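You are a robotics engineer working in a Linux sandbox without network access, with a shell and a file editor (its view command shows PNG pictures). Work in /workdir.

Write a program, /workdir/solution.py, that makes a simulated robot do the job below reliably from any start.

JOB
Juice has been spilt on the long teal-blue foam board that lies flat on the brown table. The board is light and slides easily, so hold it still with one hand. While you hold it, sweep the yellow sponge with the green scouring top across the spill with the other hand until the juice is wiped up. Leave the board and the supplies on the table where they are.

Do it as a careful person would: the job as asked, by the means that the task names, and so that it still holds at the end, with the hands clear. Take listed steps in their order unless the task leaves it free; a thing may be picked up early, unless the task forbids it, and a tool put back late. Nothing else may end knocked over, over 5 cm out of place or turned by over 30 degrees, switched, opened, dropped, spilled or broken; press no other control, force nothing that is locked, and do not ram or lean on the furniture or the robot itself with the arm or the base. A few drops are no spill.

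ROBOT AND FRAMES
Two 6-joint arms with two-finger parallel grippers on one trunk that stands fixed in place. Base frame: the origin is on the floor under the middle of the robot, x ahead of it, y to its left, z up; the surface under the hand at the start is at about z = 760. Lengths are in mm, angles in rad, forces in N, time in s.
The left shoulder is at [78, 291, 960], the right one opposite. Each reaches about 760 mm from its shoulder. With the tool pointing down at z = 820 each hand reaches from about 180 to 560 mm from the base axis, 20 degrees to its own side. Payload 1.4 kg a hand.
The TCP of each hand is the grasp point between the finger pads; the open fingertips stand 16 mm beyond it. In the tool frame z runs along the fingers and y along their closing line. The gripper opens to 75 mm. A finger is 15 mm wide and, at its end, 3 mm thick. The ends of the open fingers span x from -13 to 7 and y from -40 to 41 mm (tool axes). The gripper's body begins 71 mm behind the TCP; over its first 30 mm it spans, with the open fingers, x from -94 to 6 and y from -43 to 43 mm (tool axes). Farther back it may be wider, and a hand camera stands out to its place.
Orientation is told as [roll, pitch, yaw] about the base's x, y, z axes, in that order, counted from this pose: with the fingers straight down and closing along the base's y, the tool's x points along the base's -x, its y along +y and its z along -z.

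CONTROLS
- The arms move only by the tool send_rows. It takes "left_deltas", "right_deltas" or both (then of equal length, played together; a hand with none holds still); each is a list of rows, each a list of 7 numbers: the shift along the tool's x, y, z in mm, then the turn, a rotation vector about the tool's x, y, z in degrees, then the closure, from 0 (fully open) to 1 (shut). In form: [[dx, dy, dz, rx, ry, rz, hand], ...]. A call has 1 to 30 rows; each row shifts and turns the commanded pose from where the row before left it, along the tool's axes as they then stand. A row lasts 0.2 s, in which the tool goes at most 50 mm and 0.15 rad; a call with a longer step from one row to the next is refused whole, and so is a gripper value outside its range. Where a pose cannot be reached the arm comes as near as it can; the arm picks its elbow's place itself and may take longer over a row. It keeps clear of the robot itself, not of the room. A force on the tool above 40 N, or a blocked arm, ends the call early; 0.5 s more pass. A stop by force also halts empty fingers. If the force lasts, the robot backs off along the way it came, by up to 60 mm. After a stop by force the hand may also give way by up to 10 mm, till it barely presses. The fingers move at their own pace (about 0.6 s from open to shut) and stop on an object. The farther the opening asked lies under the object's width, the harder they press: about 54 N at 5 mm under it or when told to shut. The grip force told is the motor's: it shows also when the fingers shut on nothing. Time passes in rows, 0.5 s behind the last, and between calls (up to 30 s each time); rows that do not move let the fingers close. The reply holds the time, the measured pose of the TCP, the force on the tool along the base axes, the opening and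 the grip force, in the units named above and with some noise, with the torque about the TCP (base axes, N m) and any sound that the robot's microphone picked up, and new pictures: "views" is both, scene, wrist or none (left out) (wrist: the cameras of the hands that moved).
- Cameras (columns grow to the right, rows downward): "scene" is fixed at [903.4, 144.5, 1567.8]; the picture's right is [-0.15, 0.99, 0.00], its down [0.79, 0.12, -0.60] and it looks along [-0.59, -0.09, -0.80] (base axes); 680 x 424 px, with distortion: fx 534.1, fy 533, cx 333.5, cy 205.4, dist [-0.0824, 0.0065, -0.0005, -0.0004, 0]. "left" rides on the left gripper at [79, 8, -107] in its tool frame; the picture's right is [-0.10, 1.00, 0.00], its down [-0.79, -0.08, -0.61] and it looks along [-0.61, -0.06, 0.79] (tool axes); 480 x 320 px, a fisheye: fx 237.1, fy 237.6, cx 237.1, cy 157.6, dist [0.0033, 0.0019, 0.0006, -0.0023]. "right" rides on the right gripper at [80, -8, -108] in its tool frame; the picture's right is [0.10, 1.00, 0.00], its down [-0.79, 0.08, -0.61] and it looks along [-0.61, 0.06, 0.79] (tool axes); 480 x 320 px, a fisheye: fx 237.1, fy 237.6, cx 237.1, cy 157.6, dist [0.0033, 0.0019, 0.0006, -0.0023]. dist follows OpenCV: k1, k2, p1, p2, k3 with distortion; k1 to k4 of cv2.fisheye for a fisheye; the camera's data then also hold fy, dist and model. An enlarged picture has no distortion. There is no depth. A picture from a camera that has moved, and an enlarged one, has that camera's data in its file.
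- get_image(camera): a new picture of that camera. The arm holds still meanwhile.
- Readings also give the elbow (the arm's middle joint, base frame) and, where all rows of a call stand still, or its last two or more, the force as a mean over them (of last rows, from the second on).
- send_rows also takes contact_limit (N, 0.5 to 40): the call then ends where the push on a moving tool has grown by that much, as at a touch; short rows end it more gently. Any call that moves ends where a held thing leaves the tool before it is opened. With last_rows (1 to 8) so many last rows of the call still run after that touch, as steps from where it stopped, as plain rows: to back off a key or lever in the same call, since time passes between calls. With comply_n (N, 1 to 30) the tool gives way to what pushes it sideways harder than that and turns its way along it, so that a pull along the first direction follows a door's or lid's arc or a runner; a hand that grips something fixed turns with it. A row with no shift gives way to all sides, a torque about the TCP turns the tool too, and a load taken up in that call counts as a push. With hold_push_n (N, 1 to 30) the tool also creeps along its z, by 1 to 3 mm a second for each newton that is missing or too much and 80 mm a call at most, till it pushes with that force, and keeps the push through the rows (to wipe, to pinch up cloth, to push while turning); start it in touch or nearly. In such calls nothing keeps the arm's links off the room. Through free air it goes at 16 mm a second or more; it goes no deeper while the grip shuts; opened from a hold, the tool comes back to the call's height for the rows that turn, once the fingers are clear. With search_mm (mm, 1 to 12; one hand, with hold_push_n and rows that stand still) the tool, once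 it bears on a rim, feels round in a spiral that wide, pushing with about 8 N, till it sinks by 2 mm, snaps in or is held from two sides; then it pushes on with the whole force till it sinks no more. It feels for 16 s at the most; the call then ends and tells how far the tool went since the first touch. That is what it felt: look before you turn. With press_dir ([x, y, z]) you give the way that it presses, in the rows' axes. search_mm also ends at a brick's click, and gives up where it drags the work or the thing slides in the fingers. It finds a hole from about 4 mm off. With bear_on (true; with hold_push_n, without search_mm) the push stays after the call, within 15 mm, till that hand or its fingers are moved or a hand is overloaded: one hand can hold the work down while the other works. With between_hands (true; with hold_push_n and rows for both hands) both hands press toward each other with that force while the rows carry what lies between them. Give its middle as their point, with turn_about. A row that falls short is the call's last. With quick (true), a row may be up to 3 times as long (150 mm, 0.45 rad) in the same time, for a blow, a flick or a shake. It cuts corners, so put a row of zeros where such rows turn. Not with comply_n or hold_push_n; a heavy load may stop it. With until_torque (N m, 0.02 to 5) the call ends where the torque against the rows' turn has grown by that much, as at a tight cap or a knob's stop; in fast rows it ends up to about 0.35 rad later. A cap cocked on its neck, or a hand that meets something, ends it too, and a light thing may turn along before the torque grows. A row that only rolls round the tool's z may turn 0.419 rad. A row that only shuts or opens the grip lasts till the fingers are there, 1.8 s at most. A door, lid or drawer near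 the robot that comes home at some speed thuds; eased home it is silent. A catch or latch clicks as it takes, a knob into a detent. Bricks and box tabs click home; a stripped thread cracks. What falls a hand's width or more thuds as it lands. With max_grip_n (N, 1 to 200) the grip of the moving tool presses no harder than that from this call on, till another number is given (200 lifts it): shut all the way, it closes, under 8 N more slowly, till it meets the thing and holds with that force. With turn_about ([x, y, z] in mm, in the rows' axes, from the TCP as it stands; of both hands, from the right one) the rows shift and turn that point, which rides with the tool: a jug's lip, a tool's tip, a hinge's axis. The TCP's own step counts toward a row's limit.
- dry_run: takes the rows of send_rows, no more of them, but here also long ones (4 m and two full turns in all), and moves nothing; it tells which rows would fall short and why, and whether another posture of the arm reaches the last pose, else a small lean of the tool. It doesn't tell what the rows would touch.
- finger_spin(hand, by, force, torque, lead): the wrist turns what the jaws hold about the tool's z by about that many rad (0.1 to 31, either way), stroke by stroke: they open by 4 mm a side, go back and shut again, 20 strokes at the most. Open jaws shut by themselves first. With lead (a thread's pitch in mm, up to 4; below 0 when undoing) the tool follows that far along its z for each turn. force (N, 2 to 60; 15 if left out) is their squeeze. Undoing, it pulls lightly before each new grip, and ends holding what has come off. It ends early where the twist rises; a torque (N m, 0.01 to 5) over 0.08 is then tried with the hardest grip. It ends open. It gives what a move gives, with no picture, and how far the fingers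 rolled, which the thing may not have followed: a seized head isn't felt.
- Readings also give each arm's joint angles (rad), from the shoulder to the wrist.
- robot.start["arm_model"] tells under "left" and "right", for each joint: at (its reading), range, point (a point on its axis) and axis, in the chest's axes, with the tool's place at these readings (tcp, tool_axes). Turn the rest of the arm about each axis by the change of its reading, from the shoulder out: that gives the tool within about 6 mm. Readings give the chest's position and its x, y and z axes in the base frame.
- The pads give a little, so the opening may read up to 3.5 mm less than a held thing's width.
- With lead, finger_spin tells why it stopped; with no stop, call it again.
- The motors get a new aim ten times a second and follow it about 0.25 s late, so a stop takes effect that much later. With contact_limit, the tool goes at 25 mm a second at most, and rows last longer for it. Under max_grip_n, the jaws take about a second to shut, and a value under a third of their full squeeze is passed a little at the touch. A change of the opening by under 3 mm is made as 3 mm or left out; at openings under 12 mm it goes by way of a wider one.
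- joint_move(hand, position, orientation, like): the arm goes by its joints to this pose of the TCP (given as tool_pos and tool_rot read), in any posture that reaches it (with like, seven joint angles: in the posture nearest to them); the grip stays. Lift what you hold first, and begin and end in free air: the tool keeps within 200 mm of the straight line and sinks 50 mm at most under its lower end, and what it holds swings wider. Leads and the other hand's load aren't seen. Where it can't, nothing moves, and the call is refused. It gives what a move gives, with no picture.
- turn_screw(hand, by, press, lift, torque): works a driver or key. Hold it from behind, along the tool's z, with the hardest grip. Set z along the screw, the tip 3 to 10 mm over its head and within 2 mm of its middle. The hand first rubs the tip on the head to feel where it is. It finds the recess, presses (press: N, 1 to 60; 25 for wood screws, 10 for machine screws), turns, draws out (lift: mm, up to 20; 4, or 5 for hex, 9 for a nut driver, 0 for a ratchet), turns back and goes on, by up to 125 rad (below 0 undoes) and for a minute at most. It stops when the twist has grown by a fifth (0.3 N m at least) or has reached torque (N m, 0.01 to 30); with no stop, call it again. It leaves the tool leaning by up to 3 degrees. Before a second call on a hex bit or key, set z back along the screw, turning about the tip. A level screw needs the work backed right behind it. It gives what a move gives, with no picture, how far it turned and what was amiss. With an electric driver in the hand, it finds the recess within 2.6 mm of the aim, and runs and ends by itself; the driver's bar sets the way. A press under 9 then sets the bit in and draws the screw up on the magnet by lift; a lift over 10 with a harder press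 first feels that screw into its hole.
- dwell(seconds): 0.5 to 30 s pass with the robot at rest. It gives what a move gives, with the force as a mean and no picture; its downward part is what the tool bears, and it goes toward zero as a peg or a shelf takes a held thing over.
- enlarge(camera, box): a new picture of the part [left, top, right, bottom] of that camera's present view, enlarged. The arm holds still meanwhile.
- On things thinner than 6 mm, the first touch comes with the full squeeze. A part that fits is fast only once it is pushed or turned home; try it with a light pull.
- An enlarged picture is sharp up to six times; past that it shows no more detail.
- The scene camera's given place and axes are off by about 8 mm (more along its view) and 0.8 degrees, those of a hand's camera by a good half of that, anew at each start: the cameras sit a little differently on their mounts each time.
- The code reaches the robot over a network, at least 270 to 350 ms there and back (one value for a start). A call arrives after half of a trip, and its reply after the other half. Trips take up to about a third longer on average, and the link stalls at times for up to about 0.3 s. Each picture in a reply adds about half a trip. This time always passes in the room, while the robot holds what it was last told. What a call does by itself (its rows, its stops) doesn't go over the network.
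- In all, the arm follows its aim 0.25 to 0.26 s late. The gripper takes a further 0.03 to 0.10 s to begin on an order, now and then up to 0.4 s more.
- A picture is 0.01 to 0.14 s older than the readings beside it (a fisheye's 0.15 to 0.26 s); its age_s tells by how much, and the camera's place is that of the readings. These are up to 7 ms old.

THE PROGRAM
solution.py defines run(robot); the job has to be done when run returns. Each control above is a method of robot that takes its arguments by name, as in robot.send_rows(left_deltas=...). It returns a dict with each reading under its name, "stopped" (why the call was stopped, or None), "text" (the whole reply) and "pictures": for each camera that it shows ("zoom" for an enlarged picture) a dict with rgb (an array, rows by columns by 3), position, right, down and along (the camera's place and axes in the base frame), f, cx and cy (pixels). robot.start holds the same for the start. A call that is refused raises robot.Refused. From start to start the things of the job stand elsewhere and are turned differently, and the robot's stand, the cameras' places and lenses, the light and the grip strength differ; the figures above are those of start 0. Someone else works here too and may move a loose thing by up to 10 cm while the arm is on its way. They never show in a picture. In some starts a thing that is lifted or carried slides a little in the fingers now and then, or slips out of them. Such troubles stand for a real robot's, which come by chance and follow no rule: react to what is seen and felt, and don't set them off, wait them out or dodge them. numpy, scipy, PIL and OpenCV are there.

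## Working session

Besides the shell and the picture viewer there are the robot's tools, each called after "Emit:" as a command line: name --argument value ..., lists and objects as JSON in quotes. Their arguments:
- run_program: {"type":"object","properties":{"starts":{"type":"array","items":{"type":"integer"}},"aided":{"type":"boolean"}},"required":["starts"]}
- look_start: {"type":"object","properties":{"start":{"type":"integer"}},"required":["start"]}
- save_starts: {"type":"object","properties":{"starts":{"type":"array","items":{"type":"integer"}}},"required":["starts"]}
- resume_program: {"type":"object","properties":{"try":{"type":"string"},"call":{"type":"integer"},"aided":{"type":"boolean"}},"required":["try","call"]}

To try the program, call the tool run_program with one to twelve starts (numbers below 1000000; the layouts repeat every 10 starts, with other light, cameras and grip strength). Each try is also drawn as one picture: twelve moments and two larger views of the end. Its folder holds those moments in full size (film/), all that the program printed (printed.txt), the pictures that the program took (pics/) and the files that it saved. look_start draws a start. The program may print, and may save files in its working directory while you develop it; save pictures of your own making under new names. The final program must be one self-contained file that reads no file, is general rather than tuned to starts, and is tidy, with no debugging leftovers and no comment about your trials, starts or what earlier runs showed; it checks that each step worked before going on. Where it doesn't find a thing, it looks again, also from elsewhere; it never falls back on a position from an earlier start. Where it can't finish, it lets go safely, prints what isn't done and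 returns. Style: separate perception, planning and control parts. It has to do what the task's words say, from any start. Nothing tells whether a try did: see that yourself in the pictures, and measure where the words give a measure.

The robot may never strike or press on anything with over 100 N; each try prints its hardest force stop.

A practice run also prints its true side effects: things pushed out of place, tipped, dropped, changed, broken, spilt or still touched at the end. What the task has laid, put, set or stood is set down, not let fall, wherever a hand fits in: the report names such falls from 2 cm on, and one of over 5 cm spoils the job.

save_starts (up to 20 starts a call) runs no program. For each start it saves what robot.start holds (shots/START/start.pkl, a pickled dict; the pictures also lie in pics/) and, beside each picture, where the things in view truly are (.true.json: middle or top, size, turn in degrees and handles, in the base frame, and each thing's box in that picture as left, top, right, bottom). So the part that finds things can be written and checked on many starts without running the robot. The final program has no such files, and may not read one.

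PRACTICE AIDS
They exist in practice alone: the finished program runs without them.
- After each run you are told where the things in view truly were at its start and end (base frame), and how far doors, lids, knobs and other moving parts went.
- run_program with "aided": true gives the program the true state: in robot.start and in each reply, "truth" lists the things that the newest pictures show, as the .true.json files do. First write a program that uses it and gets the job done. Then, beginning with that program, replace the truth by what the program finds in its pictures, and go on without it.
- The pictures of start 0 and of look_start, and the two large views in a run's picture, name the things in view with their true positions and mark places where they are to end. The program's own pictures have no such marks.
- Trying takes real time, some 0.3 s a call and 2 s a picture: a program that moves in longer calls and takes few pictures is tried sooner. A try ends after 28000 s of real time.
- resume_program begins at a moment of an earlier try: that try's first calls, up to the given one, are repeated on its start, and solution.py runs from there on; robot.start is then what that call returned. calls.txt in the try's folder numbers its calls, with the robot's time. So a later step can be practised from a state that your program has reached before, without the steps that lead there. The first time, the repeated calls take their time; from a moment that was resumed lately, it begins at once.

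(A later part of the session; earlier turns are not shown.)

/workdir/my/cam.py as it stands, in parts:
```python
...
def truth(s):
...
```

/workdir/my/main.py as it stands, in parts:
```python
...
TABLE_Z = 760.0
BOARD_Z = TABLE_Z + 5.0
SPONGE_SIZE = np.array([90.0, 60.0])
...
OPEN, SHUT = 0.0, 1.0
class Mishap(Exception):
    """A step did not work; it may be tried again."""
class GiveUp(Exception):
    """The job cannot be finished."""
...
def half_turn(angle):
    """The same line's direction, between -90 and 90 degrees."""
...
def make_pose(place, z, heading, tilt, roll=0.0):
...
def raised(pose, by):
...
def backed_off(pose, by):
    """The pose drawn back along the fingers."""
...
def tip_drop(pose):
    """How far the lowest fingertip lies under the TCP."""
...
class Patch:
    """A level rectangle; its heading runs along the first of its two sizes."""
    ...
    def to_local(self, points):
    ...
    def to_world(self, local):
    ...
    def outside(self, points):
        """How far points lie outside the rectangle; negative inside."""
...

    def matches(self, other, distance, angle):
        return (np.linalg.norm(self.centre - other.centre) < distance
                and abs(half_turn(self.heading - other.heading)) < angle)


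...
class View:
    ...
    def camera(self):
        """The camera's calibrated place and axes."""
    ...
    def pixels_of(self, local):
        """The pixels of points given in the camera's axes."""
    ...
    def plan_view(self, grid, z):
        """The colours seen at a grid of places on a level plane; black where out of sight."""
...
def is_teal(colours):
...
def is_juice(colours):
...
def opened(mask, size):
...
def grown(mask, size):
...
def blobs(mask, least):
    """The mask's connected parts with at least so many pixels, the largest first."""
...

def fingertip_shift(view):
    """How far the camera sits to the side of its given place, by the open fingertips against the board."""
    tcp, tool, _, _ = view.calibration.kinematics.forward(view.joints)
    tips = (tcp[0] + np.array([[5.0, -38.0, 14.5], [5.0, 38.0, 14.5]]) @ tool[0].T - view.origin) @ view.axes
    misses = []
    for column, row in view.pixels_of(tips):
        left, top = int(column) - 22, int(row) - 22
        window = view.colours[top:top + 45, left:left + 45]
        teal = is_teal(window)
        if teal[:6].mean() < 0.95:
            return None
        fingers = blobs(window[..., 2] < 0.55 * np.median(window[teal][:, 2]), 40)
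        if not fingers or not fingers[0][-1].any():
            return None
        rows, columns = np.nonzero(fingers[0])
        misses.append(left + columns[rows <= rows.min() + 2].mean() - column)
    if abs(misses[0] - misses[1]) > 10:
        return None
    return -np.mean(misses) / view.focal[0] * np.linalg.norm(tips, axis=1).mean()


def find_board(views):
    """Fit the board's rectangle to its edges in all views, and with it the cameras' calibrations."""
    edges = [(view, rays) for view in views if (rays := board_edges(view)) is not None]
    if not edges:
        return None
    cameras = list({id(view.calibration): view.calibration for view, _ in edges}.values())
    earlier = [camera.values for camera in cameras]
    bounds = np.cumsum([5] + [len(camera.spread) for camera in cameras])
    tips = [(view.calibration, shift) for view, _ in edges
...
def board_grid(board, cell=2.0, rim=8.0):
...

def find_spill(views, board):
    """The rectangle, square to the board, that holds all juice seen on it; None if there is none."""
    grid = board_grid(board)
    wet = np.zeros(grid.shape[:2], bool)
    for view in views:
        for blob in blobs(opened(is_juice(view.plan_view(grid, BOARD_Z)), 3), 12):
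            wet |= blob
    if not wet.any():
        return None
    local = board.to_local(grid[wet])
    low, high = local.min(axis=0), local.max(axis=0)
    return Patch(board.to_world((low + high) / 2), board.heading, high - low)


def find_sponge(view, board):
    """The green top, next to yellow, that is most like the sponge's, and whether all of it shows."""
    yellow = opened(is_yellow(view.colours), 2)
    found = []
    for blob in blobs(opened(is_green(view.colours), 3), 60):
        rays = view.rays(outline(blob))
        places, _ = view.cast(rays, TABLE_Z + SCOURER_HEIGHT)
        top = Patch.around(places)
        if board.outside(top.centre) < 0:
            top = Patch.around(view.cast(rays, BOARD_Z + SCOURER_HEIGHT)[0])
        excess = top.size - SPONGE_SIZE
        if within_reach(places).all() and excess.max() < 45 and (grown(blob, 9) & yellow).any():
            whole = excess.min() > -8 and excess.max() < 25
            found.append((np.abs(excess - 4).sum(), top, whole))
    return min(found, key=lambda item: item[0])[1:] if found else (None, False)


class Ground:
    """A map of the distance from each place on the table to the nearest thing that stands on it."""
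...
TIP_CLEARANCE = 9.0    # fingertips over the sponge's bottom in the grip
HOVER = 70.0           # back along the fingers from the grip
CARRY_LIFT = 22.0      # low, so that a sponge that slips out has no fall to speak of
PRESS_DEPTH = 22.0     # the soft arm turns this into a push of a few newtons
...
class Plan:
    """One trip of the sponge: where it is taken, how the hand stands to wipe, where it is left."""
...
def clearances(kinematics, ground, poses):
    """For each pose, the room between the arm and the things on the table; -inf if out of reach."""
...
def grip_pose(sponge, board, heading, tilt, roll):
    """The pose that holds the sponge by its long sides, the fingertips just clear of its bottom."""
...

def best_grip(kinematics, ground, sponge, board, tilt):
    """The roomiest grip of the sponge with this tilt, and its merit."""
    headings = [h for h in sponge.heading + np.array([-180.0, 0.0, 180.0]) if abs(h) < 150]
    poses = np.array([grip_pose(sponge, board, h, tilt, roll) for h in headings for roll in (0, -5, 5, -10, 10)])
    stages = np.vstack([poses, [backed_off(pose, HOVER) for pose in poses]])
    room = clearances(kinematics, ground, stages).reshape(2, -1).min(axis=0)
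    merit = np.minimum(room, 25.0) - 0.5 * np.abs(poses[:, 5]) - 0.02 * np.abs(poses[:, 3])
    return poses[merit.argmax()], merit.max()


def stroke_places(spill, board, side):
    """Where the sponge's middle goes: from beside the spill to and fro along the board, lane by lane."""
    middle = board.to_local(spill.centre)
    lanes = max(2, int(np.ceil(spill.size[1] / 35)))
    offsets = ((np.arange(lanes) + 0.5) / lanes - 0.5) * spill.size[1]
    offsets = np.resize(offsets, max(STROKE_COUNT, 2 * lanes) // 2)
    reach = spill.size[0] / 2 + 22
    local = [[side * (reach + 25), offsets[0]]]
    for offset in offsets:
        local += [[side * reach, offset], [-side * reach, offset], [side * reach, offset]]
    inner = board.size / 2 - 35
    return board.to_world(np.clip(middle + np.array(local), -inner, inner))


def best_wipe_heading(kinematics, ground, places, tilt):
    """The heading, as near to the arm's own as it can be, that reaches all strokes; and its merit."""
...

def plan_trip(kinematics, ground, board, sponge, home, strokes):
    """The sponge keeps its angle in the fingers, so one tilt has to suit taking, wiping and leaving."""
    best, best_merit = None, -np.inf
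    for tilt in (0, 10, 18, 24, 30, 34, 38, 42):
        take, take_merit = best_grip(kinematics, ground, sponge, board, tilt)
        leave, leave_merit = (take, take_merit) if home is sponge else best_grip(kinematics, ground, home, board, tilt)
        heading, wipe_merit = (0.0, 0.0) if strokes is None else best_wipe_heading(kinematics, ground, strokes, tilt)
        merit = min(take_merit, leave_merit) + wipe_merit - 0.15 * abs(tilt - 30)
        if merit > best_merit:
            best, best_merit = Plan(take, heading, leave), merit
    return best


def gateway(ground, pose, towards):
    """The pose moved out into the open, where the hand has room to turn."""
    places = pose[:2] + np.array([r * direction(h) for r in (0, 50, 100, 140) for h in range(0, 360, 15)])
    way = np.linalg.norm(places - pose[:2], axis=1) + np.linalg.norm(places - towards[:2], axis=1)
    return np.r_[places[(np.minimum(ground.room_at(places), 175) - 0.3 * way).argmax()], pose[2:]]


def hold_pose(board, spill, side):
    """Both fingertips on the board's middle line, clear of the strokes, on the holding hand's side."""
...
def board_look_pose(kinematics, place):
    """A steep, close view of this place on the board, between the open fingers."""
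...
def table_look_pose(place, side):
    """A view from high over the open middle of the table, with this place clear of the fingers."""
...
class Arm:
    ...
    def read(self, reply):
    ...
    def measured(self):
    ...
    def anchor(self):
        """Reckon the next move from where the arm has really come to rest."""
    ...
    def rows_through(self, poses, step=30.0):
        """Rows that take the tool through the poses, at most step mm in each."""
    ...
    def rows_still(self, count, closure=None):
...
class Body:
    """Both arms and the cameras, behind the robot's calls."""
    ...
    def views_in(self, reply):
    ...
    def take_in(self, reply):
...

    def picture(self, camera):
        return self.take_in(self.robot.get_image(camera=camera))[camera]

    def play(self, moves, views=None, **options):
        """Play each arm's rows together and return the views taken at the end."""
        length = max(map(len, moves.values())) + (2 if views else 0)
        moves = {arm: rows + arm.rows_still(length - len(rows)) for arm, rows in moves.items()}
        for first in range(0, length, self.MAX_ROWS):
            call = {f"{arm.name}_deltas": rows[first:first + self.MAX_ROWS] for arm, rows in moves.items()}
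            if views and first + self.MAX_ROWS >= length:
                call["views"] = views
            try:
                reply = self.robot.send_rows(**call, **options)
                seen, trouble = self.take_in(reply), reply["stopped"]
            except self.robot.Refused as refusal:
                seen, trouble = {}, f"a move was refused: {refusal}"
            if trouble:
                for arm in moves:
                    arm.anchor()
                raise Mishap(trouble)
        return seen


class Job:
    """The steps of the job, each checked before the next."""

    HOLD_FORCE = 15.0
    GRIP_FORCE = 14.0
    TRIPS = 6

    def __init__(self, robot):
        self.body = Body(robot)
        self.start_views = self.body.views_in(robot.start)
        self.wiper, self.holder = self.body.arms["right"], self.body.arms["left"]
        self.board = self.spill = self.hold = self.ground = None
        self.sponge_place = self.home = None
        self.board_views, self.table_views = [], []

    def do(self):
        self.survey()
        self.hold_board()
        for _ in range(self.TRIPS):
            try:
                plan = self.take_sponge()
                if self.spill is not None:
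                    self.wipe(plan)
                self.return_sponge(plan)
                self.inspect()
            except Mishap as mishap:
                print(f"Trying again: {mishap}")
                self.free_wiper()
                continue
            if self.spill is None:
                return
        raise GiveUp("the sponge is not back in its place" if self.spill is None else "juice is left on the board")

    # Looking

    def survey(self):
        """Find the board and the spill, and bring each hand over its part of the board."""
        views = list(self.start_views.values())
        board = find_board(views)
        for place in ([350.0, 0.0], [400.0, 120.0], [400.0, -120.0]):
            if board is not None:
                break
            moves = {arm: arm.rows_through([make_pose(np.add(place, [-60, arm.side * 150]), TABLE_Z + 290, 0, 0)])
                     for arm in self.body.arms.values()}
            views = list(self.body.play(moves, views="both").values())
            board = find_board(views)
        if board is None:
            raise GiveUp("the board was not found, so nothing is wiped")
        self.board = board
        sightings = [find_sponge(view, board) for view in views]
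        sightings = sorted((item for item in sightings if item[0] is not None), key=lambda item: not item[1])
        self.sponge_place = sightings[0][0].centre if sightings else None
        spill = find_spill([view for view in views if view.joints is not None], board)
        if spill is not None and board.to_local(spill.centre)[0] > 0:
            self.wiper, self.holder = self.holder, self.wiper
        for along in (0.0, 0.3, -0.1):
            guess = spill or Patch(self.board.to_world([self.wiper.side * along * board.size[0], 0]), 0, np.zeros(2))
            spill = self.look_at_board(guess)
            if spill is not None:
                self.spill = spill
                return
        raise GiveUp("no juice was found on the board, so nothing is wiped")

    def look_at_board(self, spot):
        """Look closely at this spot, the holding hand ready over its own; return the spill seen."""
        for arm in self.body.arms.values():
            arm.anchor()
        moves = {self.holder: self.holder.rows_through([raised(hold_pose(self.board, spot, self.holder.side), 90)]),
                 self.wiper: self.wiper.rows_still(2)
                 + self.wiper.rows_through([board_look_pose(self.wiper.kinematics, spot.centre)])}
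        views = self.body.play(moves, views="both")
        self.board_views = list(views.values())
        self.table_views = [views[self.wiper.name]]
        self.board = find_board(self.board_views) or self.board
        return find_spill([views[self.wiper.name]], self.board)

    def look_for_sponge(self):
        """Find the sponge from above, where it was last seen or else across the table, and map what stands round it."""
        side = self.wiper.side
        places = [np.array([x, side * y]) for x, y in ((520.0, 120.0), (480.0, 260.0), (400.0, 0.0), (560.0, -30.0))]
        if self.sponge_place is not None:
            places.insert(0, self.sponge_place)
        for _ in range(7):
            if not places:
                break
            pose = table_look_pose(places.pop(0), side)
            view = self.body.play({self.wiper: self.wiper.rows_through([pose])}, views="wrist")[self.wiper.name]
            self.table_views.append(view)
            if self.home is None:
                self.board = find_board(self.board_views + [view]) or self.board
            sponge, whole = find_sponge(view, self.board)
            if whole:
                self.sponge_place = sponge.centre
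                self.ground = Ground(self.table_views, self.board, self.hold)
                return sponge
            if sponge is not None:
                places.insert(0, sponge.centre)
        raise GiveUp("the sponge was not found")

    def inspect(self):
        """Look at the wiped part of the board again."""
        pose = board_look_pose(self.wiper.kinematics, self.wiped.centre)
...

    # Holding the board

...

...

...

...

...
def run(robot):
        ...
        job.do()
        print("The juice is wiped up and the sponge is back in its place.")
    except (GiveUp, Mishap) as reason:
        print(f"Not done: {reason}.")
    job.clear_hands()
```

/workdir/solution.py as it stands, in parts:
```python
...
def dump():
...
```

```bash
cd /workdir; cp my/main.py my/main_v0.py; python3 - <<'E'
s=open('my/main.py').read()

# ---- Patch alignment
s=s.replace('''    def matches(self, other, distance, angle):''','''    def facing(self, heading):
        """The same rectangle, its heading given as the one of the two that is nearer to this one."""
        return Patch(self.centre, heading + half_turn(self.heading - heading), self.size)

    def matches(self, other, distance, angle):''')

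# ---- spill inside teal hull
a=s.index('def find_spill('); b=s.index('def find_sponge(')
s=s[:a]+'''def find_spill(views, board):
    """The rectangle, square to the board, that holds all juice seen on it; None if there is none."""
    grid = board_grid(board)
    wet = np.zeros(grid.shape[:2], bool)
    for view in views:
        colours = view.plan_view(grid, BOARD_Z)
        teal = is_teal(colours)
        for blob in blobs(opened(is_juice(colours), 3), 12):
            if teal[grown(blob, 15) & ~grown(blob, 9)].mean() > 0.4:
                wet |= grown(blob, 5)
    if not wet.any():
        return None
    local = board.to_local(grid[wet])
    low, high = local.min(axis=0), local.max(axis=0)
    return Patch(board.to_world((low + high) / 2), board.heading, high - low)


'''+s[b:]

a=s.index('def best_grip('); b=s.index('def stroke_places(')
s=s[:a]+'''def best_grip(kinematics, ground, sponge, board, flip, tilt):
    """The roomiest grip of the sponge from this end with this tilt, and its merit."""
    heading = (sponge.heading + flip + 180.0) % 360.0 - 180.0
    poses = np.array([grip_pose(sponge, board, heading, tilt, roll) for roll in (0, -5, 5, -10, 10)])
    if abs(heading) > 150:
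        return poses[0], -np.inf
    stages = np.vstack([poses, [backed_off(pose, HOVER) for pose in poses]])
    room = clearances(kinematics, ground, stages).reshape(2, -1).min(axis=0)
    merit = np.minimum(room, 25.0) - 0.5 * np.abs(poses[:, 5]) - 0.02 * abs(heading)
    return poses[merit.argmax()], merit.max()


'''+s[b:]

a=s.index('def plan_trip('); b=s.index('def gateway(')
s=s[:a]+'''def plan_trip(kinematics, ground, board, sponge, home, strokes):
    """The sponge keeps its angle in the fingers, so one tilt has to suit taking, wiping and leaving."""
    best, best_merit = None, -np.inf
    for tilt in (0, 10, 18, 24, 30, 34, 38, 42):
        heading, wipe_merit = (0.0, 0.0) if strokes is None else best_wipe_heading(kinematics, ground, strokes, tilt)
        for flip in (0.0, 180.0):
            take, take_merit = best_grip(kinematics, ground, sponge, board, flip, tilt)
            leave, leave_merit = ((take, take_merit) if home is None
                                  else best_grip(kinematics, ground, home, board, flip, tilt))
            merit = min(take_merit, leave_merit) + wipe_merit - 0.15 * abs(tilt - 30)
            if merit > best_merit:
                best, best_merit = Plan(take, heading, leave), merit
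    return best


'''+s[b:]

a=s.index('class Job:')
s=s[:a]+'''class Job:
    """The steps of the job, each checked before the next."""

    HOLD_FORCE = 15.0
    GRIP_FORCE = 14.0
    ATTEMPTS = 8

    def __init__(self, robot):
        self.body = Body(robot)
        self.start_views = list(self.body.views_in(robot.start).values())
        self.wiper, self.holder = self.body.arms["right"], self.body.arms["left"]
        self.board = self.hold = self.ground = self.plan = None
        self.board_views, self.table_views = [], []
        self.spill = None         # the juice that is still to be wiped
        self.spot = None          # where the juice was last seen
        self.sponge = None        # where the sponge was last seen or held
        self.home = None          # where the sponge was first taken from
        self.sponge_out = False
        self.height_error = 0.0   # how much higher the wiping hand reads than it is

    def do(self):
        for _ in range(self.ATTEMPTS):
            try:
                if self.spot is None:
                    self.survey()
                if self.spill is not None:
                    self.hold_board()
                    self.take_sponge()
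                    self.wipe()
                if self.sponge_out:
                    self.take_sponge()
                    self.return_sponge()
                self.inspect()
                if self.spill is None:
                    return
            except Mishap as mishap:
                print(f"Trying again: {mishap}")
                self.recover()
        raise GiveUp("the sponge is not back in its place" if self.sponge_out and self.spill is None
                     else "the juice is not seen to be wiped up")

    # Looking

    def survey(self):
        """Find the board and the spill, and bring each hand over its part of the board."""
        views = self.start_views
        board = find_board(views)
        for place in ([290.0, 0.0], [340.0, 120.0], [340.0, -120.0]):
            if board is not None:
                break
            moves = {arm: arm.rows_through([make_pose(np.add(place, [0, arm.side * 150]), TABLE_Z + 290, 0, 0)])
                     for arm in self.body.arms.values()}
            views = list(self.body.play(moves, views="both").values())
            board = find_board(views)
        if board is None:
            raise GiveUp("the board was not found, so nothing is wiped")
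        self.board = board
        sightings = [find_sponge(view, board) for view in views]
        self.sponge = max(sightings, key=lambda item: (item[1], item[0] is not None))[0]
        spill = find_spill([view for view in views if view.joints is not None], board)
        if spill is not None and self.wiper.side * board.to_local(spill.centre)[0] < 0:
            self.wiper, self.holder = self.holder, self.wiper
        guesses = [Patch(board.to_world([self.wiper.side * along * board.size[0], 0]), board.heading, np.zeros(2))
                   for along in (0.1, 0.35, -0.15)]
        for guess in guesses if spill is None else [spill] + guesses:
            over = raised(hold_pose(self.board, guess, self.holder.side), 90)
            look = board_look_pose(self.wiper.kinematics, guess.centre)
            moves = {self.holder: self.holder.rows_through([over]),
                     self.wiper: self.wiper.rows_still(2) + self.wiper.rows_through([look])}
            self.study_board(self.body.play(moves, views="both"))
            if self.spill is not None:
                return
        raise GiveUp("no juice was found on the board, so nothing is wiped")

    def study_board(self, views):
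        """Take the board's place and the spill from new views."""
        board = find_board(list(views.values()))
        if board is None:
            raise Mishap("the board cannot be made out")
        self.board, self.board_views = board, list(views.values())
        self.table_views = [views[self.wiper.name]]
        self.spill = find_spill(self.table_views, board)
        self.spot = self.spill or self.spot
        for arm in self.body.arms.values():
            arm.anchor()

    def inspect(self):
        """Look at the wiped part of the board again."""
        arm = self.wiper
        pose = board_look_pose(arm.kinematics, self.spot.centre)
        way = [gateway(self.ground, raised(arm.pose, 40), pose), pose]
        self.study_board(self.body.play({arm: arm.rows_through(way)}, views="both"))

    def look_for_sponge(self):
        """Find the sponge from above, where it was last seen or else across the table, and map what stands round it."""
        arm = self.wiper
        places = [np.array([x, arm.side * y]) for x, y in ((520.0, 120.0), (480.0, 260.0), (400.0, 0.0), (560.0, -30.0))]
        if self.sponge is not None:
            places.insert(0, self.sponge.centre)
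        for _ in range(7):
            if not places:
                break
            pose = table_look_pose(places.pop(0), arm.side)
            view = self.body.play({arm: arm.rows_through([pose])}, views="wrist")[arm.name]
            self.table_views.append(view)
            if self.home is None:
                self.board = find_board(self.board_views + [view]) or self.board
                arm.anchor()
            sponge, whole = find_sponge(view, self.board)
            if whole:
                self.sponge = sponge if self.sponge is None else sponge.facing(self.sponge.heading)
                self.ground = Ground(self.table_views, self.board, self.hold)
                return
            if sponge is not None:
                places.insert(0, sponge.centre)
        raise GiveUp("the sponge was not found")

    # Holding the board

    def board_is_held(self):
        """Whether the holding hand presses on the board, well inside its edges and clear of the strokes."""
        tips = self.holder.measured()
        along = self.holder.side * (self.board.to_local(tips[:2]) - self.board.to_local(self.spot.centre))[0]
        return (self.holder.pressing and abs(tips[2] - self.hold[2]) < 18
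                and self.board.outside(tips[:2]) < -45 and along > self.spot.size[0] / 2 + 165)

    def hold_board(self):
        """Press the board to the table with the open fingertips, and keep the push."""
        arm = self.holder
        for _ in range(4):
            if self.hold is not None and self.board_is_held():
                return
            self.hold = hold_pose(self.board, self.spot, arm.side)
            arm.anchor()
            lifted = np.r_[arm.pose[:2], max(arm.pose[2], self.hold[2] + 40), arm.pose[3:]]
            self.body.play({arm: arm.rows_through([lifted, raised(self.hold, 25)], 20)
                            + arm.rows_through([raised(self.hold, -4)], 6)})
            views = self.body.play({arm: arm.rows_still(8)}, views=None if self.sponge_out else "both",
                                   hold_push_n=self.HOLD_FORCE, bear_on=True)
            if views:
                spill = self.spill
                self.study_board(views)
                self.spill = self.spill or spill
        raise GiveUp("the board could not be held, so it is not wiped")

    # The sponge

    def sponge_is_held(self):
        return self.wiper.closure == SHUT and 10 < self.wiper.gap < SPONGE_SIZE[1] + 3

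    def check_grip(self):
        if not self.sponge_is_held():
            raise Mishap("the sponge is not in the fingers")

    def take_sponge(self):
        """Close in on the sponge, look again from right over it, and grip it."""
        if self.sponge_is_held():
            return
        arm = self.wiper
        self.look_for_sponge()
        strokes = None if self.spill is None else stroke_places(self.spill, self.board, arm.side)
        plan = plan_trip(arm.kinematics, self.ground, self.board, self.sponge, self.home, strokes)
        if plan is None:
            raise GiveUp("the sponge lies where it cannot be gripped for the job")
        rows = arm.rows_through([gateway(self.ground, raised(backed_off(plan.take, HOVER), 50), arm.pose)])
        for _ in range(4):
            rows += arm.rows_through([backed_off(plan.take, HOVER)], 22)
            seen, whole = find_sponge(self.body.play({arm: rows}, views="wrist")[arm.name], self.board)
            before = self.sponge
            self.sponge = before if seen is None else seen.facing(before.heading)
            if not whole or not self.sponge.matches(before, 35, 20):
                raise Mishap("the sponge is no longer where it was seen")
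            plan.take = plan.take + np.r_[self.sponge.centre - before.centre, 0, self.sponge.heading - before.heading, 0, 0]
            rows = []
            if self.sponge.matches(before, 12, 8):
                break
        self.close_on(plan.take)
        if self.home is None:
            self.home, plan.leave = self.sponge, plan.take
        self.plan, self.sponge_out = plan, True

    def close_on(self, pose):
        """Feel for the surface with the fingertips astride the sponge, rise a little, and grip."""
        arm = self.wiper
        level = np.r_[pose[:5], 0.0]
        touch = raised(pose, tip_drop(pose) - tip_drop(level) - TIP_CLEARANCE)
        self.body.play({arm: arm.rows_through([backed_off(pose, 45)], 15) + arm.rows_through([pose], 10)
                        + arm.rows_through([raised(touch, -12)], 6)})
        error = arm.measured()[2] - touch[2]
        if error > 13:
            raise Mishap("a finger came down on top of the sponge")
        self.height_error = error
        self.body.play({arm: arm.rows_through([raised(pose, error)], 10) + arm.rows_still(1)})
        self.body.play({arm: arm.rows_still(3, SHUT)}, max_grip_n=self.GRIP_FORCE)
        self.check_grip()

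    def carry(self, goal):
        """Rows that take the sponge low over the table to just over the goal."""
        arm = self.wiper
        above = raised(goal, CARRY_LIFT)
        lifted = np.r_[arm.pose[:2], above[2], arm.pose[3:]]
        tight, roomy = sorted((lifted, above), key=self.ground.room_at)
        return arm.rows_through([lifted], 12) + arm.rows_through([gateway(self.ground, tight, roomy), above], 25)

    def wipe(self):
        """Carry the sponge to the board and sweep it to and fro across the spill."""
        arm = self.wiper
        places = stroke_places(self.spill, self.board, arm.side)
        stance = make_pose(places[0], 0.0, self.plan.wipe_heading, self.plan.take[4])
        rest = BOARD_Z + tip_drop(stance) + TIP_CLEARANCE + self.height_error
        strokes = [np.r_[place, rest - PRESS_DEPTH, stance[3:]] for place in places]
        self.body.play({arm: self.carry(raised(stance, rest - 5))})
        self.check_grip()
        self.hold_board()
        self.body.play({arm: arm.rows_through(strokes[:1], 10) + arm.rows_through(strokes[1:], 12)})
        self.check_grip()
        if not self.holder.pressing:
            raise Mishap("the hold on the board was lost")
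        self.spill = None

    def return_sponge(self):
        """Set the sponge down where it lay, let go, and see that it is there."""
        arm = self.wiper
        down = raised(self.plan.leave, self.height_error)
        self.body.play({arm: self.carry(down) + arm.rows_through([raised(down, -5)], 7)})
        self.check_grip()
        rows = arm.rows_still(5, OPEN) + arm.rows_through([backed_off(down, HOVER)], 15)
        seen, whole = find_sponge(self.body.play({arm: rows}, views="wrist")[arm.name], self.board)
        self.sponge = self.home if seen is None else seen.facing(self.home.heading)
        if not (whole and self.sponge.matches(self.home, 25, 15)):
            raise Mishap("the sponge does not lie in its place")
        self.sponge_out = False

    # Getting clear

    def recover(self):
        """Unless it still holds the sponge, open the wiping hand and draw it out into the open."""
        arm = self.wiper
        arm.anchor()
        if self.sponge_is_held() or self.ground is None:
            return
        if arm.closure == SHUT and self.sponge_out:
            flip = self.plan.take[3] - self.sponge.heading
            self.sponge = Patch(arm.pose[:2], arm.pose[3] - flip, SPONGE_SIZE)
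        self.table_views = self.table_views[:1]
        up = backed_off(arm.pose, HOVER if arm.pose[2] < TABLE_Z + 70 else 0.0)
        way = [up, gateway(self.ground, raised(up, 50), self.board.centre)]
        self.body.attempt({arm: arm.rows_still(4, OPEN) + arm.rows_through(way, 20)})

    def clear_hands(self):
        """Set down what is still held, and lift both hands off the work."""
        arm = self.wiper
        if self.sponge_is_held():
            arm.anchor()
            down = np.r_[arm.pose[:2], self.plan.take[2] + self.height_error - 5, arm.pose[3:]]
            self.body.attempt({arm: arm.rows_through([down], 7)})
            self.body.attempt({arm: arm.rows_still(5, OPEN)})
        moves = {}
        for arm in self.body.arms.values():
            arm.anchor()
            moves[arm] = arm.rows_through([np.r_[arm.pose[:2], max(arm.pose[2], BOARD_Z + 140), arm.pose[3:]]], 25)
        self.body.attempt(moves)


def run(robot):
    job = Job(robot)
    try:
        job.do()
        print("The juice is wiped up and the sponge is back in its place.")
    except GiveUp as reason:
        print(f"Not done: {reason}.")
    job.clear_hands()
'''
s=s.replace('''                raise Mishap(trouble)
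        return seen
''','''                raise Mishap(trouble)
        return seen

    def attempt(self, moves):
        """Play rows that get a hand clear; a stop is told but ends nothing else."""
        try:
            self.play(moves)
        except Mishap as mishap:
            print(f"While getting clear: {mishap}")
''')
s=s.replace('''    def picture(self, camera):
        return self.take_in(self.robot.get_image(camera=camera))[camera]

''','')
open('my/main.py','w').write(s)
E
cat > my/dev.py <<'E'


# ============================ development wrapper ============================
import pickle, traceback, sys, time as _time
np.set_printoptions(precision=1, suppress=True, linewidth=200)
_LOG = []
_T = open("trace.txt", "w")
def _p(*a):
    print(*a, file=_T); _T.flush()
class _Stop(BaseException):
    pass
class _Spy:
    def __init__(s, robot):
        s._r = robot; s.start = robot.start; s.Refused = robot.Refused; s.job = None; s.n = 0
        _LOG.append(("start", {}, robot.start, None))
    def __getattr__(s, name):
        f = getattr(s._r, name)
        def call(**kw):
            tag = "/".join(fr.name for fr in traceback.extract_stack()[:-1] if hasattr(Job, fr.name) and fr.name != "do")
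            r = f(**kw); s.n += 1
            st = None
            if s.job is not None:
                st = {n: (a.pose.copy(), a.calibration.values.copy(), a.command) for n, a in s.job.body.arms.items()}
            _LOG.append((tag, kw, r, st))
            if name == "send_rows":
                for n, a in s.job.body.arms.items():
                    if n + "_deltas" in kw:
                        j = a.joints; a.joints = np.array(r[f"{n}_joint angles"])[a.kinematics.moving]; m = a.measured(); a.joints = j
                        _p(f"{s.n:3d} {r['clock']:6.1f} {tag:28s} {n[0]} n{len(kw[n+'_deltas']):2d} goal{a.pose} meas{m} F{np.array(r[n+'_ft_force'])} gap {r[n+'_finger_gap']} gf {r[n+'_grip_force']} hold {r.get('left_still pressing with')} {r['stopped'] or ''}")
            return r
        return call
def _trace(name):
    f = globals()[name]
    def g(*a, **k):
        t = _time.process_time(); r = f(*a, **k)
        _p(f"      {name} ({_time.process_time()-t:.1f}s) -> {r}".replace("array", ""))
        return r
    globals()[name] = g
for _n in ("find_board", "find_spill", "find_sponge", "plan_trip", "gateway", "fingertip_shift"):
    _trace(_n)
def _zoom(spy, cam, view, P, w):
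    o, ax = view.camera(); u, v = view.pixels_of((np.r_[P, BOARD_Z] - o) @ ax); H, W = view.colours.shape[:2]
    spy.enlarge(camera=cam, box=[int(max(0, u - w)), int(max(0, v - w * .62)), int(min(W, u + w)), int(min(H, v + w * .62))])
STOP_AT = None
def run(robot):
    spy = _Spy(robot)
    job = spy.job = Job(spy)
    if STOP_AT:
        def stop(*a, **k): raise _Stop()
        setattr(job, STOP_AT, stop)
    try:
        try:
            job.do()
            print("The juice is wiped up and the sponge is back in its place.")
        except GiveUp as reason:
            print(f"Not done: {reason}.")
        if job.spot is not None:
            _zoom(spy, "right", job.table_views[0], job.spot.centre, 110)
            _zoom(spy, "scene", job.start_views[[v.joints is None for v in job.start_views].index(True)], job.spot.centre, 70)
        job.clear_hands()
    except _Stop:
        pass
    except Exception:
        traceback.print_exc(file=sys.stdout)
    pickle.dump(_LOG, open("log.pkl", "wb"))
E
cat > my/mk.sh <<'E'
#!/bin/bash
# usage: mk.sh [stop_at]
cd /workdir
cat my/main.py my/dev.py > solution.py
if [ -n "$1" ]; then sed -i "s/^STOP_AT = None/STOP_AT = \"$1\"/" solution.py; fi
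python3 -c "import ast;ast.parse(open('solution.py').read())"
E
chmod +x my/mk.sh; python3 -m pyflakes my/main.py 2>&1 | head; cat my/tab.py | head -30; python3 -c "
import sys; sys.path.insert(0,'my')
from cam import truth
for k,v in truth(0).items(): print(k,v)
import json
print([t['name'] for t in json.load(open('shots/0/pics/000_scene.true.json'))['things']])"
```

```text
python3.13: No module named pyflakes
import json,pickle,numpy as np
for s in range(20):
    d=pickle.load(open(f'shots/{s}/start.pkl','rb'))
    T={}
    for c in ('scene','left','right'):
        for t in json.load(open(f'shots/{s}/pics/000_{c}.true.json'))['things']:
            T[(t['name'],tuple(t['centre']) if 'centre' in t else 0)]=t
    print('---',s,'L',d['left_tool_pos'],d['left_tool_rot'],'R',d['right_tool_pos'],d['right_tool_rot'],'chest',d['chest position'], 'cam',d['pictures']['scene']['position'], d['pictures']['scene']['f'],d['pictures']['right']['f'],d['pictures']['right']['rgb'].shape)
    for k,t in T.items():
        if s<10 and (s<2 or t['name'] in('sponge','teal foam board','dish soap bottle','tall brown box')) or t['name'] in('sponge','teal foam board'):
            print('   ',{a:b for a,b in t.items() if a!='box'})
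teal foam board {'name': 'teal foam board', 'centre': [371.0, 86.0, 762.0], 'size': [600.0, 220.0, 5.0], 'yaw': 83.0, 'tilt': 0, 'foot_top_z': [760.0, 765.0], 'box': [164, 158, 516, 327]}
sponge {'name': 'sponge', 'centre': [607.0, -74.0, 776.0], 'corners': [[558.0, -52.0, 777.0], [568.0, -111.0, 763.0], [656.0, -96.0, 763.0], [646.0, -37.0, 763.0]], 'top_z': 792.0, 'box': [195, 311, 246, 378]}
dish soap bottle {'name': 'dish soap bottle', 'centre': [615.0, 35.0, 889.0], 'size': [96.0, 53.0, 258.0], 'yaw': 68.0, 'tilt': 0, 'foot_top_z': [760.0, 1018.0], 'box': [250, 278, 321, 385]}
masking tape roll {'name': 'masking tape roll', 'centre': [530.0, -475.0, 1039.0], 'size': [124.0, 118.0, 48.0], 'yaw': 90.0, 'tilt': 0, 'foot_top_z': [1015.0, 1063.0]}
tall brown box {'name': 'tall brown box', 'centre': [540.0, -470.0, 887.0], 'size': [165.0, 170.0, 255.0], 'yaw': 80.0, 'tilt': 0, 'foot_top_z': [760.0, 1015.0], 'box': [-25, 147, 79, 324]}
paper plate pack {'name': 'paper plate pack', 'centre': [350.0, -545.0, 895.0], 'size': [180.0, 180.0, 270.0], 'yaw': 90.0, 'tilt': 0, 'foot_top_z': [760.0, 1030.0], 'box': [-25, 47, 72, 210]}
chalk box {'name': 'chalk box', 'centre': [618.0, 459.0, 950.0], 'size': [95.0, 120.0, 50.0], 'yaw': 70.0, 'tilt': 0, 'foot_top_z': [925.0, 975.0], 'box': [567, 286, 669, 421]}
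['teal foam board', 'sponge', 'dish soap bottle', 'dish soap bottle', 'dish soap bottle', 'masking tape roll', 'tall brown box', 'paper plate pack', 'chalk box']
```

```bash
cd /workdir; my/mk.sh close_on
```

```text
(no output)
```

Emit:
run_program --starts '[0,1]' --aided true

```text
start 0: the program ran to its end; ended at 10 s after 3 calls; force stops 0; side effects: teal foam board is still touched; picture: runs/005_start0/film.png
truly, at the start (base frame, mm): teal foam board middle [371.0, 86.0, 762.0], turned 83.0 degrees; sponge middle [607.0, -74.0, 776.0]; dish soap bottle middle [615.0, 35.0, 889.0], turned 68.0 degrees; dish soap bottle middle [625.0, 255.0, 889.0], turned 62.0 degrees; dish soap bottle middle [650.0, 155.0, 889.0], turned 70.0 degrees; masking tape roll middle [530.0, -475.0, 1039.0], turned 90.0 degrees; tall brown box middle [540.0, -470.0, 887.0], turned 80.0 degrees; paper plate pack middle [350.0, -545.0, 895.0], turned 90.0 degrees; chalk box middle [618.0, 459.0, 950.0], turned 70.0 degrees
truly, at the end (base frame, mm): teal foam board middle [371.0, 86.0, 762.0], turned 83.0 degrees; sponge middle [607.0, -74.0, 776.0]; dish soap bottle middle [625.0, 255.0, 889.0], turned 62.0 degrees; dish soap bottle middle [650.0, 155.0, 889.0], turned 70.0 degrees; dish soap bottle middle [615.0, 35.0, 889.0], turned 68.0 degrees; dish soap bottle middle [695.0, 325.0, 889.0], turned 65.0 degrees; chalk box middle [618.0, 459.0, 950.0], turned 70.0 degrees; tissue case middle [635.0, 505.0, 842.0], turned 70.0 degrees; chalk box middle [625.0, 485.0, 999.0], turned 74.0 degrees; tall brown box middle [540.0, -470.0, 887.0], turned 80.0 degrees; crayon multipack middle [760.0, -5.0, 817.0], turned 84.0 degrees; pencil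 box middle [732.0, -242.0, 830.0], turned 87.0 degrees
Traceback (most recent call last):
  File "solution.py", line 998, in run
    job.do()
    ~~~~~~^^
  File "solution.py", line 700, in do
    self.hold_board()
    ~~~~~~~~~~~~~~~^^
  File "solution.py", line 815, in hold_board
    self.study_board(views)
    ~~~~~~~~~~~~~~~~^^^^^^^
  File "solution.py", line 754, in study_board
    self.table_views = [views[self.wiper.name]]
                        ~~~~~^^^^^^^^^^^^^^^^^
KeyError: 'right'

start 1: the program ran to its end; ended at 11 s after 3 calls; force stops 0; side effects: teal foam board is still touched; picture: runs/005_start1/film.png
truly, at the start (base frame, mm): teal foam board middle [320.0, 150.0, 762.0], turned 90.0 degrees; sponge middle [509.0, -257.0, 776.0]; dish soap bottle middle [565.0, 85.0, 889.0], turned 68.0 degrees; dish soap bottle middle [600.0, 205.0, 889.0], turned 70.0 degrees; masking tape roll middle [480.0, -425.0, 1039.0], turned 90.0 degrees; paper plate pack middle [300.0, -495.0, 895.0], turned 90.0 degrees; tall brown box middle [490.0, -420.0, 887.0], turned 80.0 degrees; dish soap bottle middle [575.0, 305.0, 889.0], turned 62.0 degrees; crayon multipack middle [710.0, 45.0, 817.0], turned 84.0 degrees; pencil box middle [682.0, -192.0, 830.0], turned 87.0 degrees; dish soap bottle middle [645.0, 375.0, 889.0], turned 65.0 degrees
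truly, at the end (base frame, mm): teal foam board middle [320.0, 150.0, 762.0], turned 90.0 degrees; sponge middle [509.0, -257.0, 776.0]; dish soap bottle middle [575.0, 305.0, 889.0], turned 62.0 degrees; dish soap bottle middle [565.0, 85.0, 889.0], turned 68.0 degrees; dish soap bottle middle [600.0, 205.0, 889.0], turned 70.0 degrees; dish soap bottle middle [645.0, 375.0, 889.0], turned 65.0 degrees; chalk box middle [568.0, 509.0, 950.0], turned 70.0 degrees; tissue case middle [585.0, 555.0, 842.0], turned 70.0 degrees; pencil box middle [682.0, -192.0, 830.0], turned 87.0 degrees; chalk box middle [575.0, 535.0, 999.0], turned 74.0 degrees; tall brown box middle [490.0, -420.0, 887.0], turned 80.0 degrees; crayon multipack middle [710.0, 45.0, 817.0], turned 84.0 degrees; masking tape roll middle [480.0, -425.0, 1039.0], turned 90.0 degrees; staple box middle [575.0, 540.0, 1045.0], turned 74.0 degrees
Traceback (most recent call last):
  File "solution.py", line 998, in run
    job.do()
    ~~~~~~^^
  File "solution.py", line 700, in do
    self.hold_board()
    ~~~~~~~~~~~~~~~^^
  File "solution.py", line 815, in hold_board
    self.study_board(views)
    ~~~~~~~~~~~~~~~~^^^^^^^
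  File "solution.py", line 754, in study_board
    self.table_views = [views[self.wiper.name]]
                        ~~~~~^^^^^^^^^^^^^^^^^
KeyError: 'right'
```

```bash
cd /workdir; ls runs; for d in $(ls -d runs/* | tail -2); do echo $d; cat $d/trace.txt | cut -c1-260; done
```

```text
002_start0
003_start2
004_start2
005_start0
005_start1
runs/005_start0
      fingertip_shift (0.0s) -> None
      fingertip_shift (0.0s) -> None
      find_board (0.3s) -> Patch(centre=([381.8,  87.3]), heading=np.float64(83.27106047592184), size=([599.7, 219.9]))
      find_sponge (0.0s) -> (Patch(centre=([616.6, -74.6]), heading=9.204558372497559, size=([96.1, 66.5])), np.True_)
      find_sponge (0.0s) -> (Patch(centre=([631. , -72.1]), heading=8.529247283935547, size=([108.4,  68.4])), np.True_)
      find_sponge (0.0s) -> (None, False)
      find_spill (0.0s) -> Patch(centre=([422.3, -21.1]), heading=np.float64(83.27106047592184), size=([46., 50.]))
  1    3.3 survey                       l n11 goal[396.5 211.6 871.    0.    0.    0. ] meas[398.4 212.4 870.9  -0.1   0.2   0.1] F[-1.4  0.   0.1] gap 75.0 gf 0.1 hold None 
  1    3.3 survey                       r n11 goal[331.2 -91.2 905.   37.6   0.    0. ] meas[329.5 -92.4 904.4  37.5  -0.4  -0.1] F[-0.4 -0.8  1.6] gap 75.0 gf 0.1 hold None 
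      fingertip_shift (0.0s) -> 0.22511512213859217
      fingertip_shift (0.0s) -> -0.6212081957999889
      find_board (0.3s) -> Patch(centre=([381.1,  87.6]), heading=np.float64(83.29298989143567), size=([599.7, 220.4]))
      find_spill (0.0s) -> Patch(centre=([422.1, -18.8]), heading=np.float64(83.29298989143567), size=([46., 54.]))
  2    6.8 hold_board                   l n10 goal[395.9 213.9 777.    0.    0.    0. ] meas[393.4 212.9 788.3  -0.2  -0.6  -0.2] F[-1.6  0.4  8.4] gap 75.0 gf 0.1 hold None 
  3    9.6 hold_board                   l n10 goal[395.9 213.9 777.    0.    0.    0. ] meas[393.8 212.9 787.7  -0.1  -0.5  -0.5] F[-1.4  1.2 15.8] gap 74.8 gf 0.2 hold 15 
      fingertip_shift (0.0s) -> -0.4392678670515594
      find_board (0.2s) -> Patch(centre=([391. ,  82.6]), heading=np.float64(83.88167287496006), size=([598.4, 217.6]))
runs/005_start1
      fingertip_shift (0.0s) -> None
      fingertip_shift (0.0s) -> None
      find_board (0.4s) -> Patch(centre=([323. , 143.8]), heading=np.float64(89.8950760232068), size=([587.8, 214.9]))
      find_sponge (0.0s) -> (Patch(centre=([ 507. , -259.9]), heading=-17.41118621826172, size=([93.7, 68.1])), np.True_)
      find_sponge (0.0s) -> (Patch(centre=([ 515.7, -251.2]), heading=-16.59528350830078, size=([101.9,  51. ])), np.False_)
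      find_sponge (0.0s) -> (Patch(centre=([ 511.8, -263.5]), heading=-18.102981567382812, size=([99.3, 65.2])), np.True_)
      find_spill (0.0s) -> Patch(centre=([375.3,  45.8]), heading=np.float64(89.8950760232068), size=([60., 46.]))
  1    3.5 survey                       l n12 goal[323.2 280.9 871.    0.    0.    0. ] meas[323.3 280.3 871.    0.4   0.2   0.2] F[-0.4 -0.9  1. ] gap 75.0 gf 0.1 hold None 
  1    3.5 survey                       r n12 goal[297.7 -39.1 905.   47.6   0.    0. ] meas[295.7 -39.4 903.2  47.3   0.2  -0. ] F[-3.6 -3.8  0.1] gap 75.0 gf 0.0 hold None 
      fingertip_shift (0.0s) -> -0.18657029165999012
      fingertip_shift (0.0s) -> 1.9286715242755341
      find_board (0.4s) -> Patch(centre=([321.1, 148.7]), heading=np.float64(89.78642136247521), size=([586.7, 214.2]))
      find_spill (0.0s) -> Patch(centre=([371.8,  51.2]), heading=np.float64(89.78642136247521), size=([56., 44.]))
  2    7.4 hold_board                   l n10 goal[321.6 284.4 777.    0.    0.    0. ] meas[319.7 285.4 782.   -0.3  -0.3  -0.1] F[-0.6 -0.7  7.8] gap 74.8 gf 0.2 hold None 
  3   10.3 hold_board                   l n10 goal[321.6 284.4 777.    0.    0.    0. ] meas[320.1 285.4 781.1  -0.3  -0.3  -0.1] F[-1.9 -0.3 17.1] gap 74.8 gf 0.0 hold 15 
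      fingertip_shift (0.0s) -> 1.8167696197590633
      find_board (0.3s) -> Patch(centre=([324.6, 140.1]), heading=np.float64(90.10515177984261), size=([589.8, 214.6]))
```

```bash
cd /workdir; ls runs/005_start0/pics runs/005_start0; cat my/sheet.py; python3 my/sheet.py 'runs/005_start0/pics/00[1-9]*.png' 'runs/005_start1/pics/00[1-9]*.png'
```

```text
runs/005_start0:
calls.txt
film
film.png
log.pkl
pics
printed.txt
solution.py
trace.txt

runs/005_start0/pics:
000_left.json
000_left.png
000_right.json
000_right.png
000_scene.json
000_scene.png
001_left.json
001_left.png
001_right.json
001_right.png
001_scene.json
001_scene.png
003_left.json
003_left.png
003_scene.json
003_scene.png
import sys,glob
from PIL import Image, ImageDraw
def sheet(files,out='my/a.png',cols=4,w=480,gamma=0.8):
    ims=[Image.open(f).convert('RGB') for f in files]
    h=int(w*2/3); im=Image.new('RGB',(w*min(cols,len(ims)),h*((len(ims)+cols-1)//cols)))
    for i,(a,f) in enumerate(zip(ims,files)):
        a=a.resize((w,h)).point(lambda v:int(255*(v/255)**gamma)); ImageDraw.Draw(a).text((3,3),'/'.join(f.split('/')[-3:]),fill=(255,255,0))
        im.paste(a,((i%cols)*w,(i//cols)*h))
    im.save(out)
if __name__=='__main__':
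    sheet([f for p in sys.argv[1:] for f in sorted(glob.glob(p))])
```

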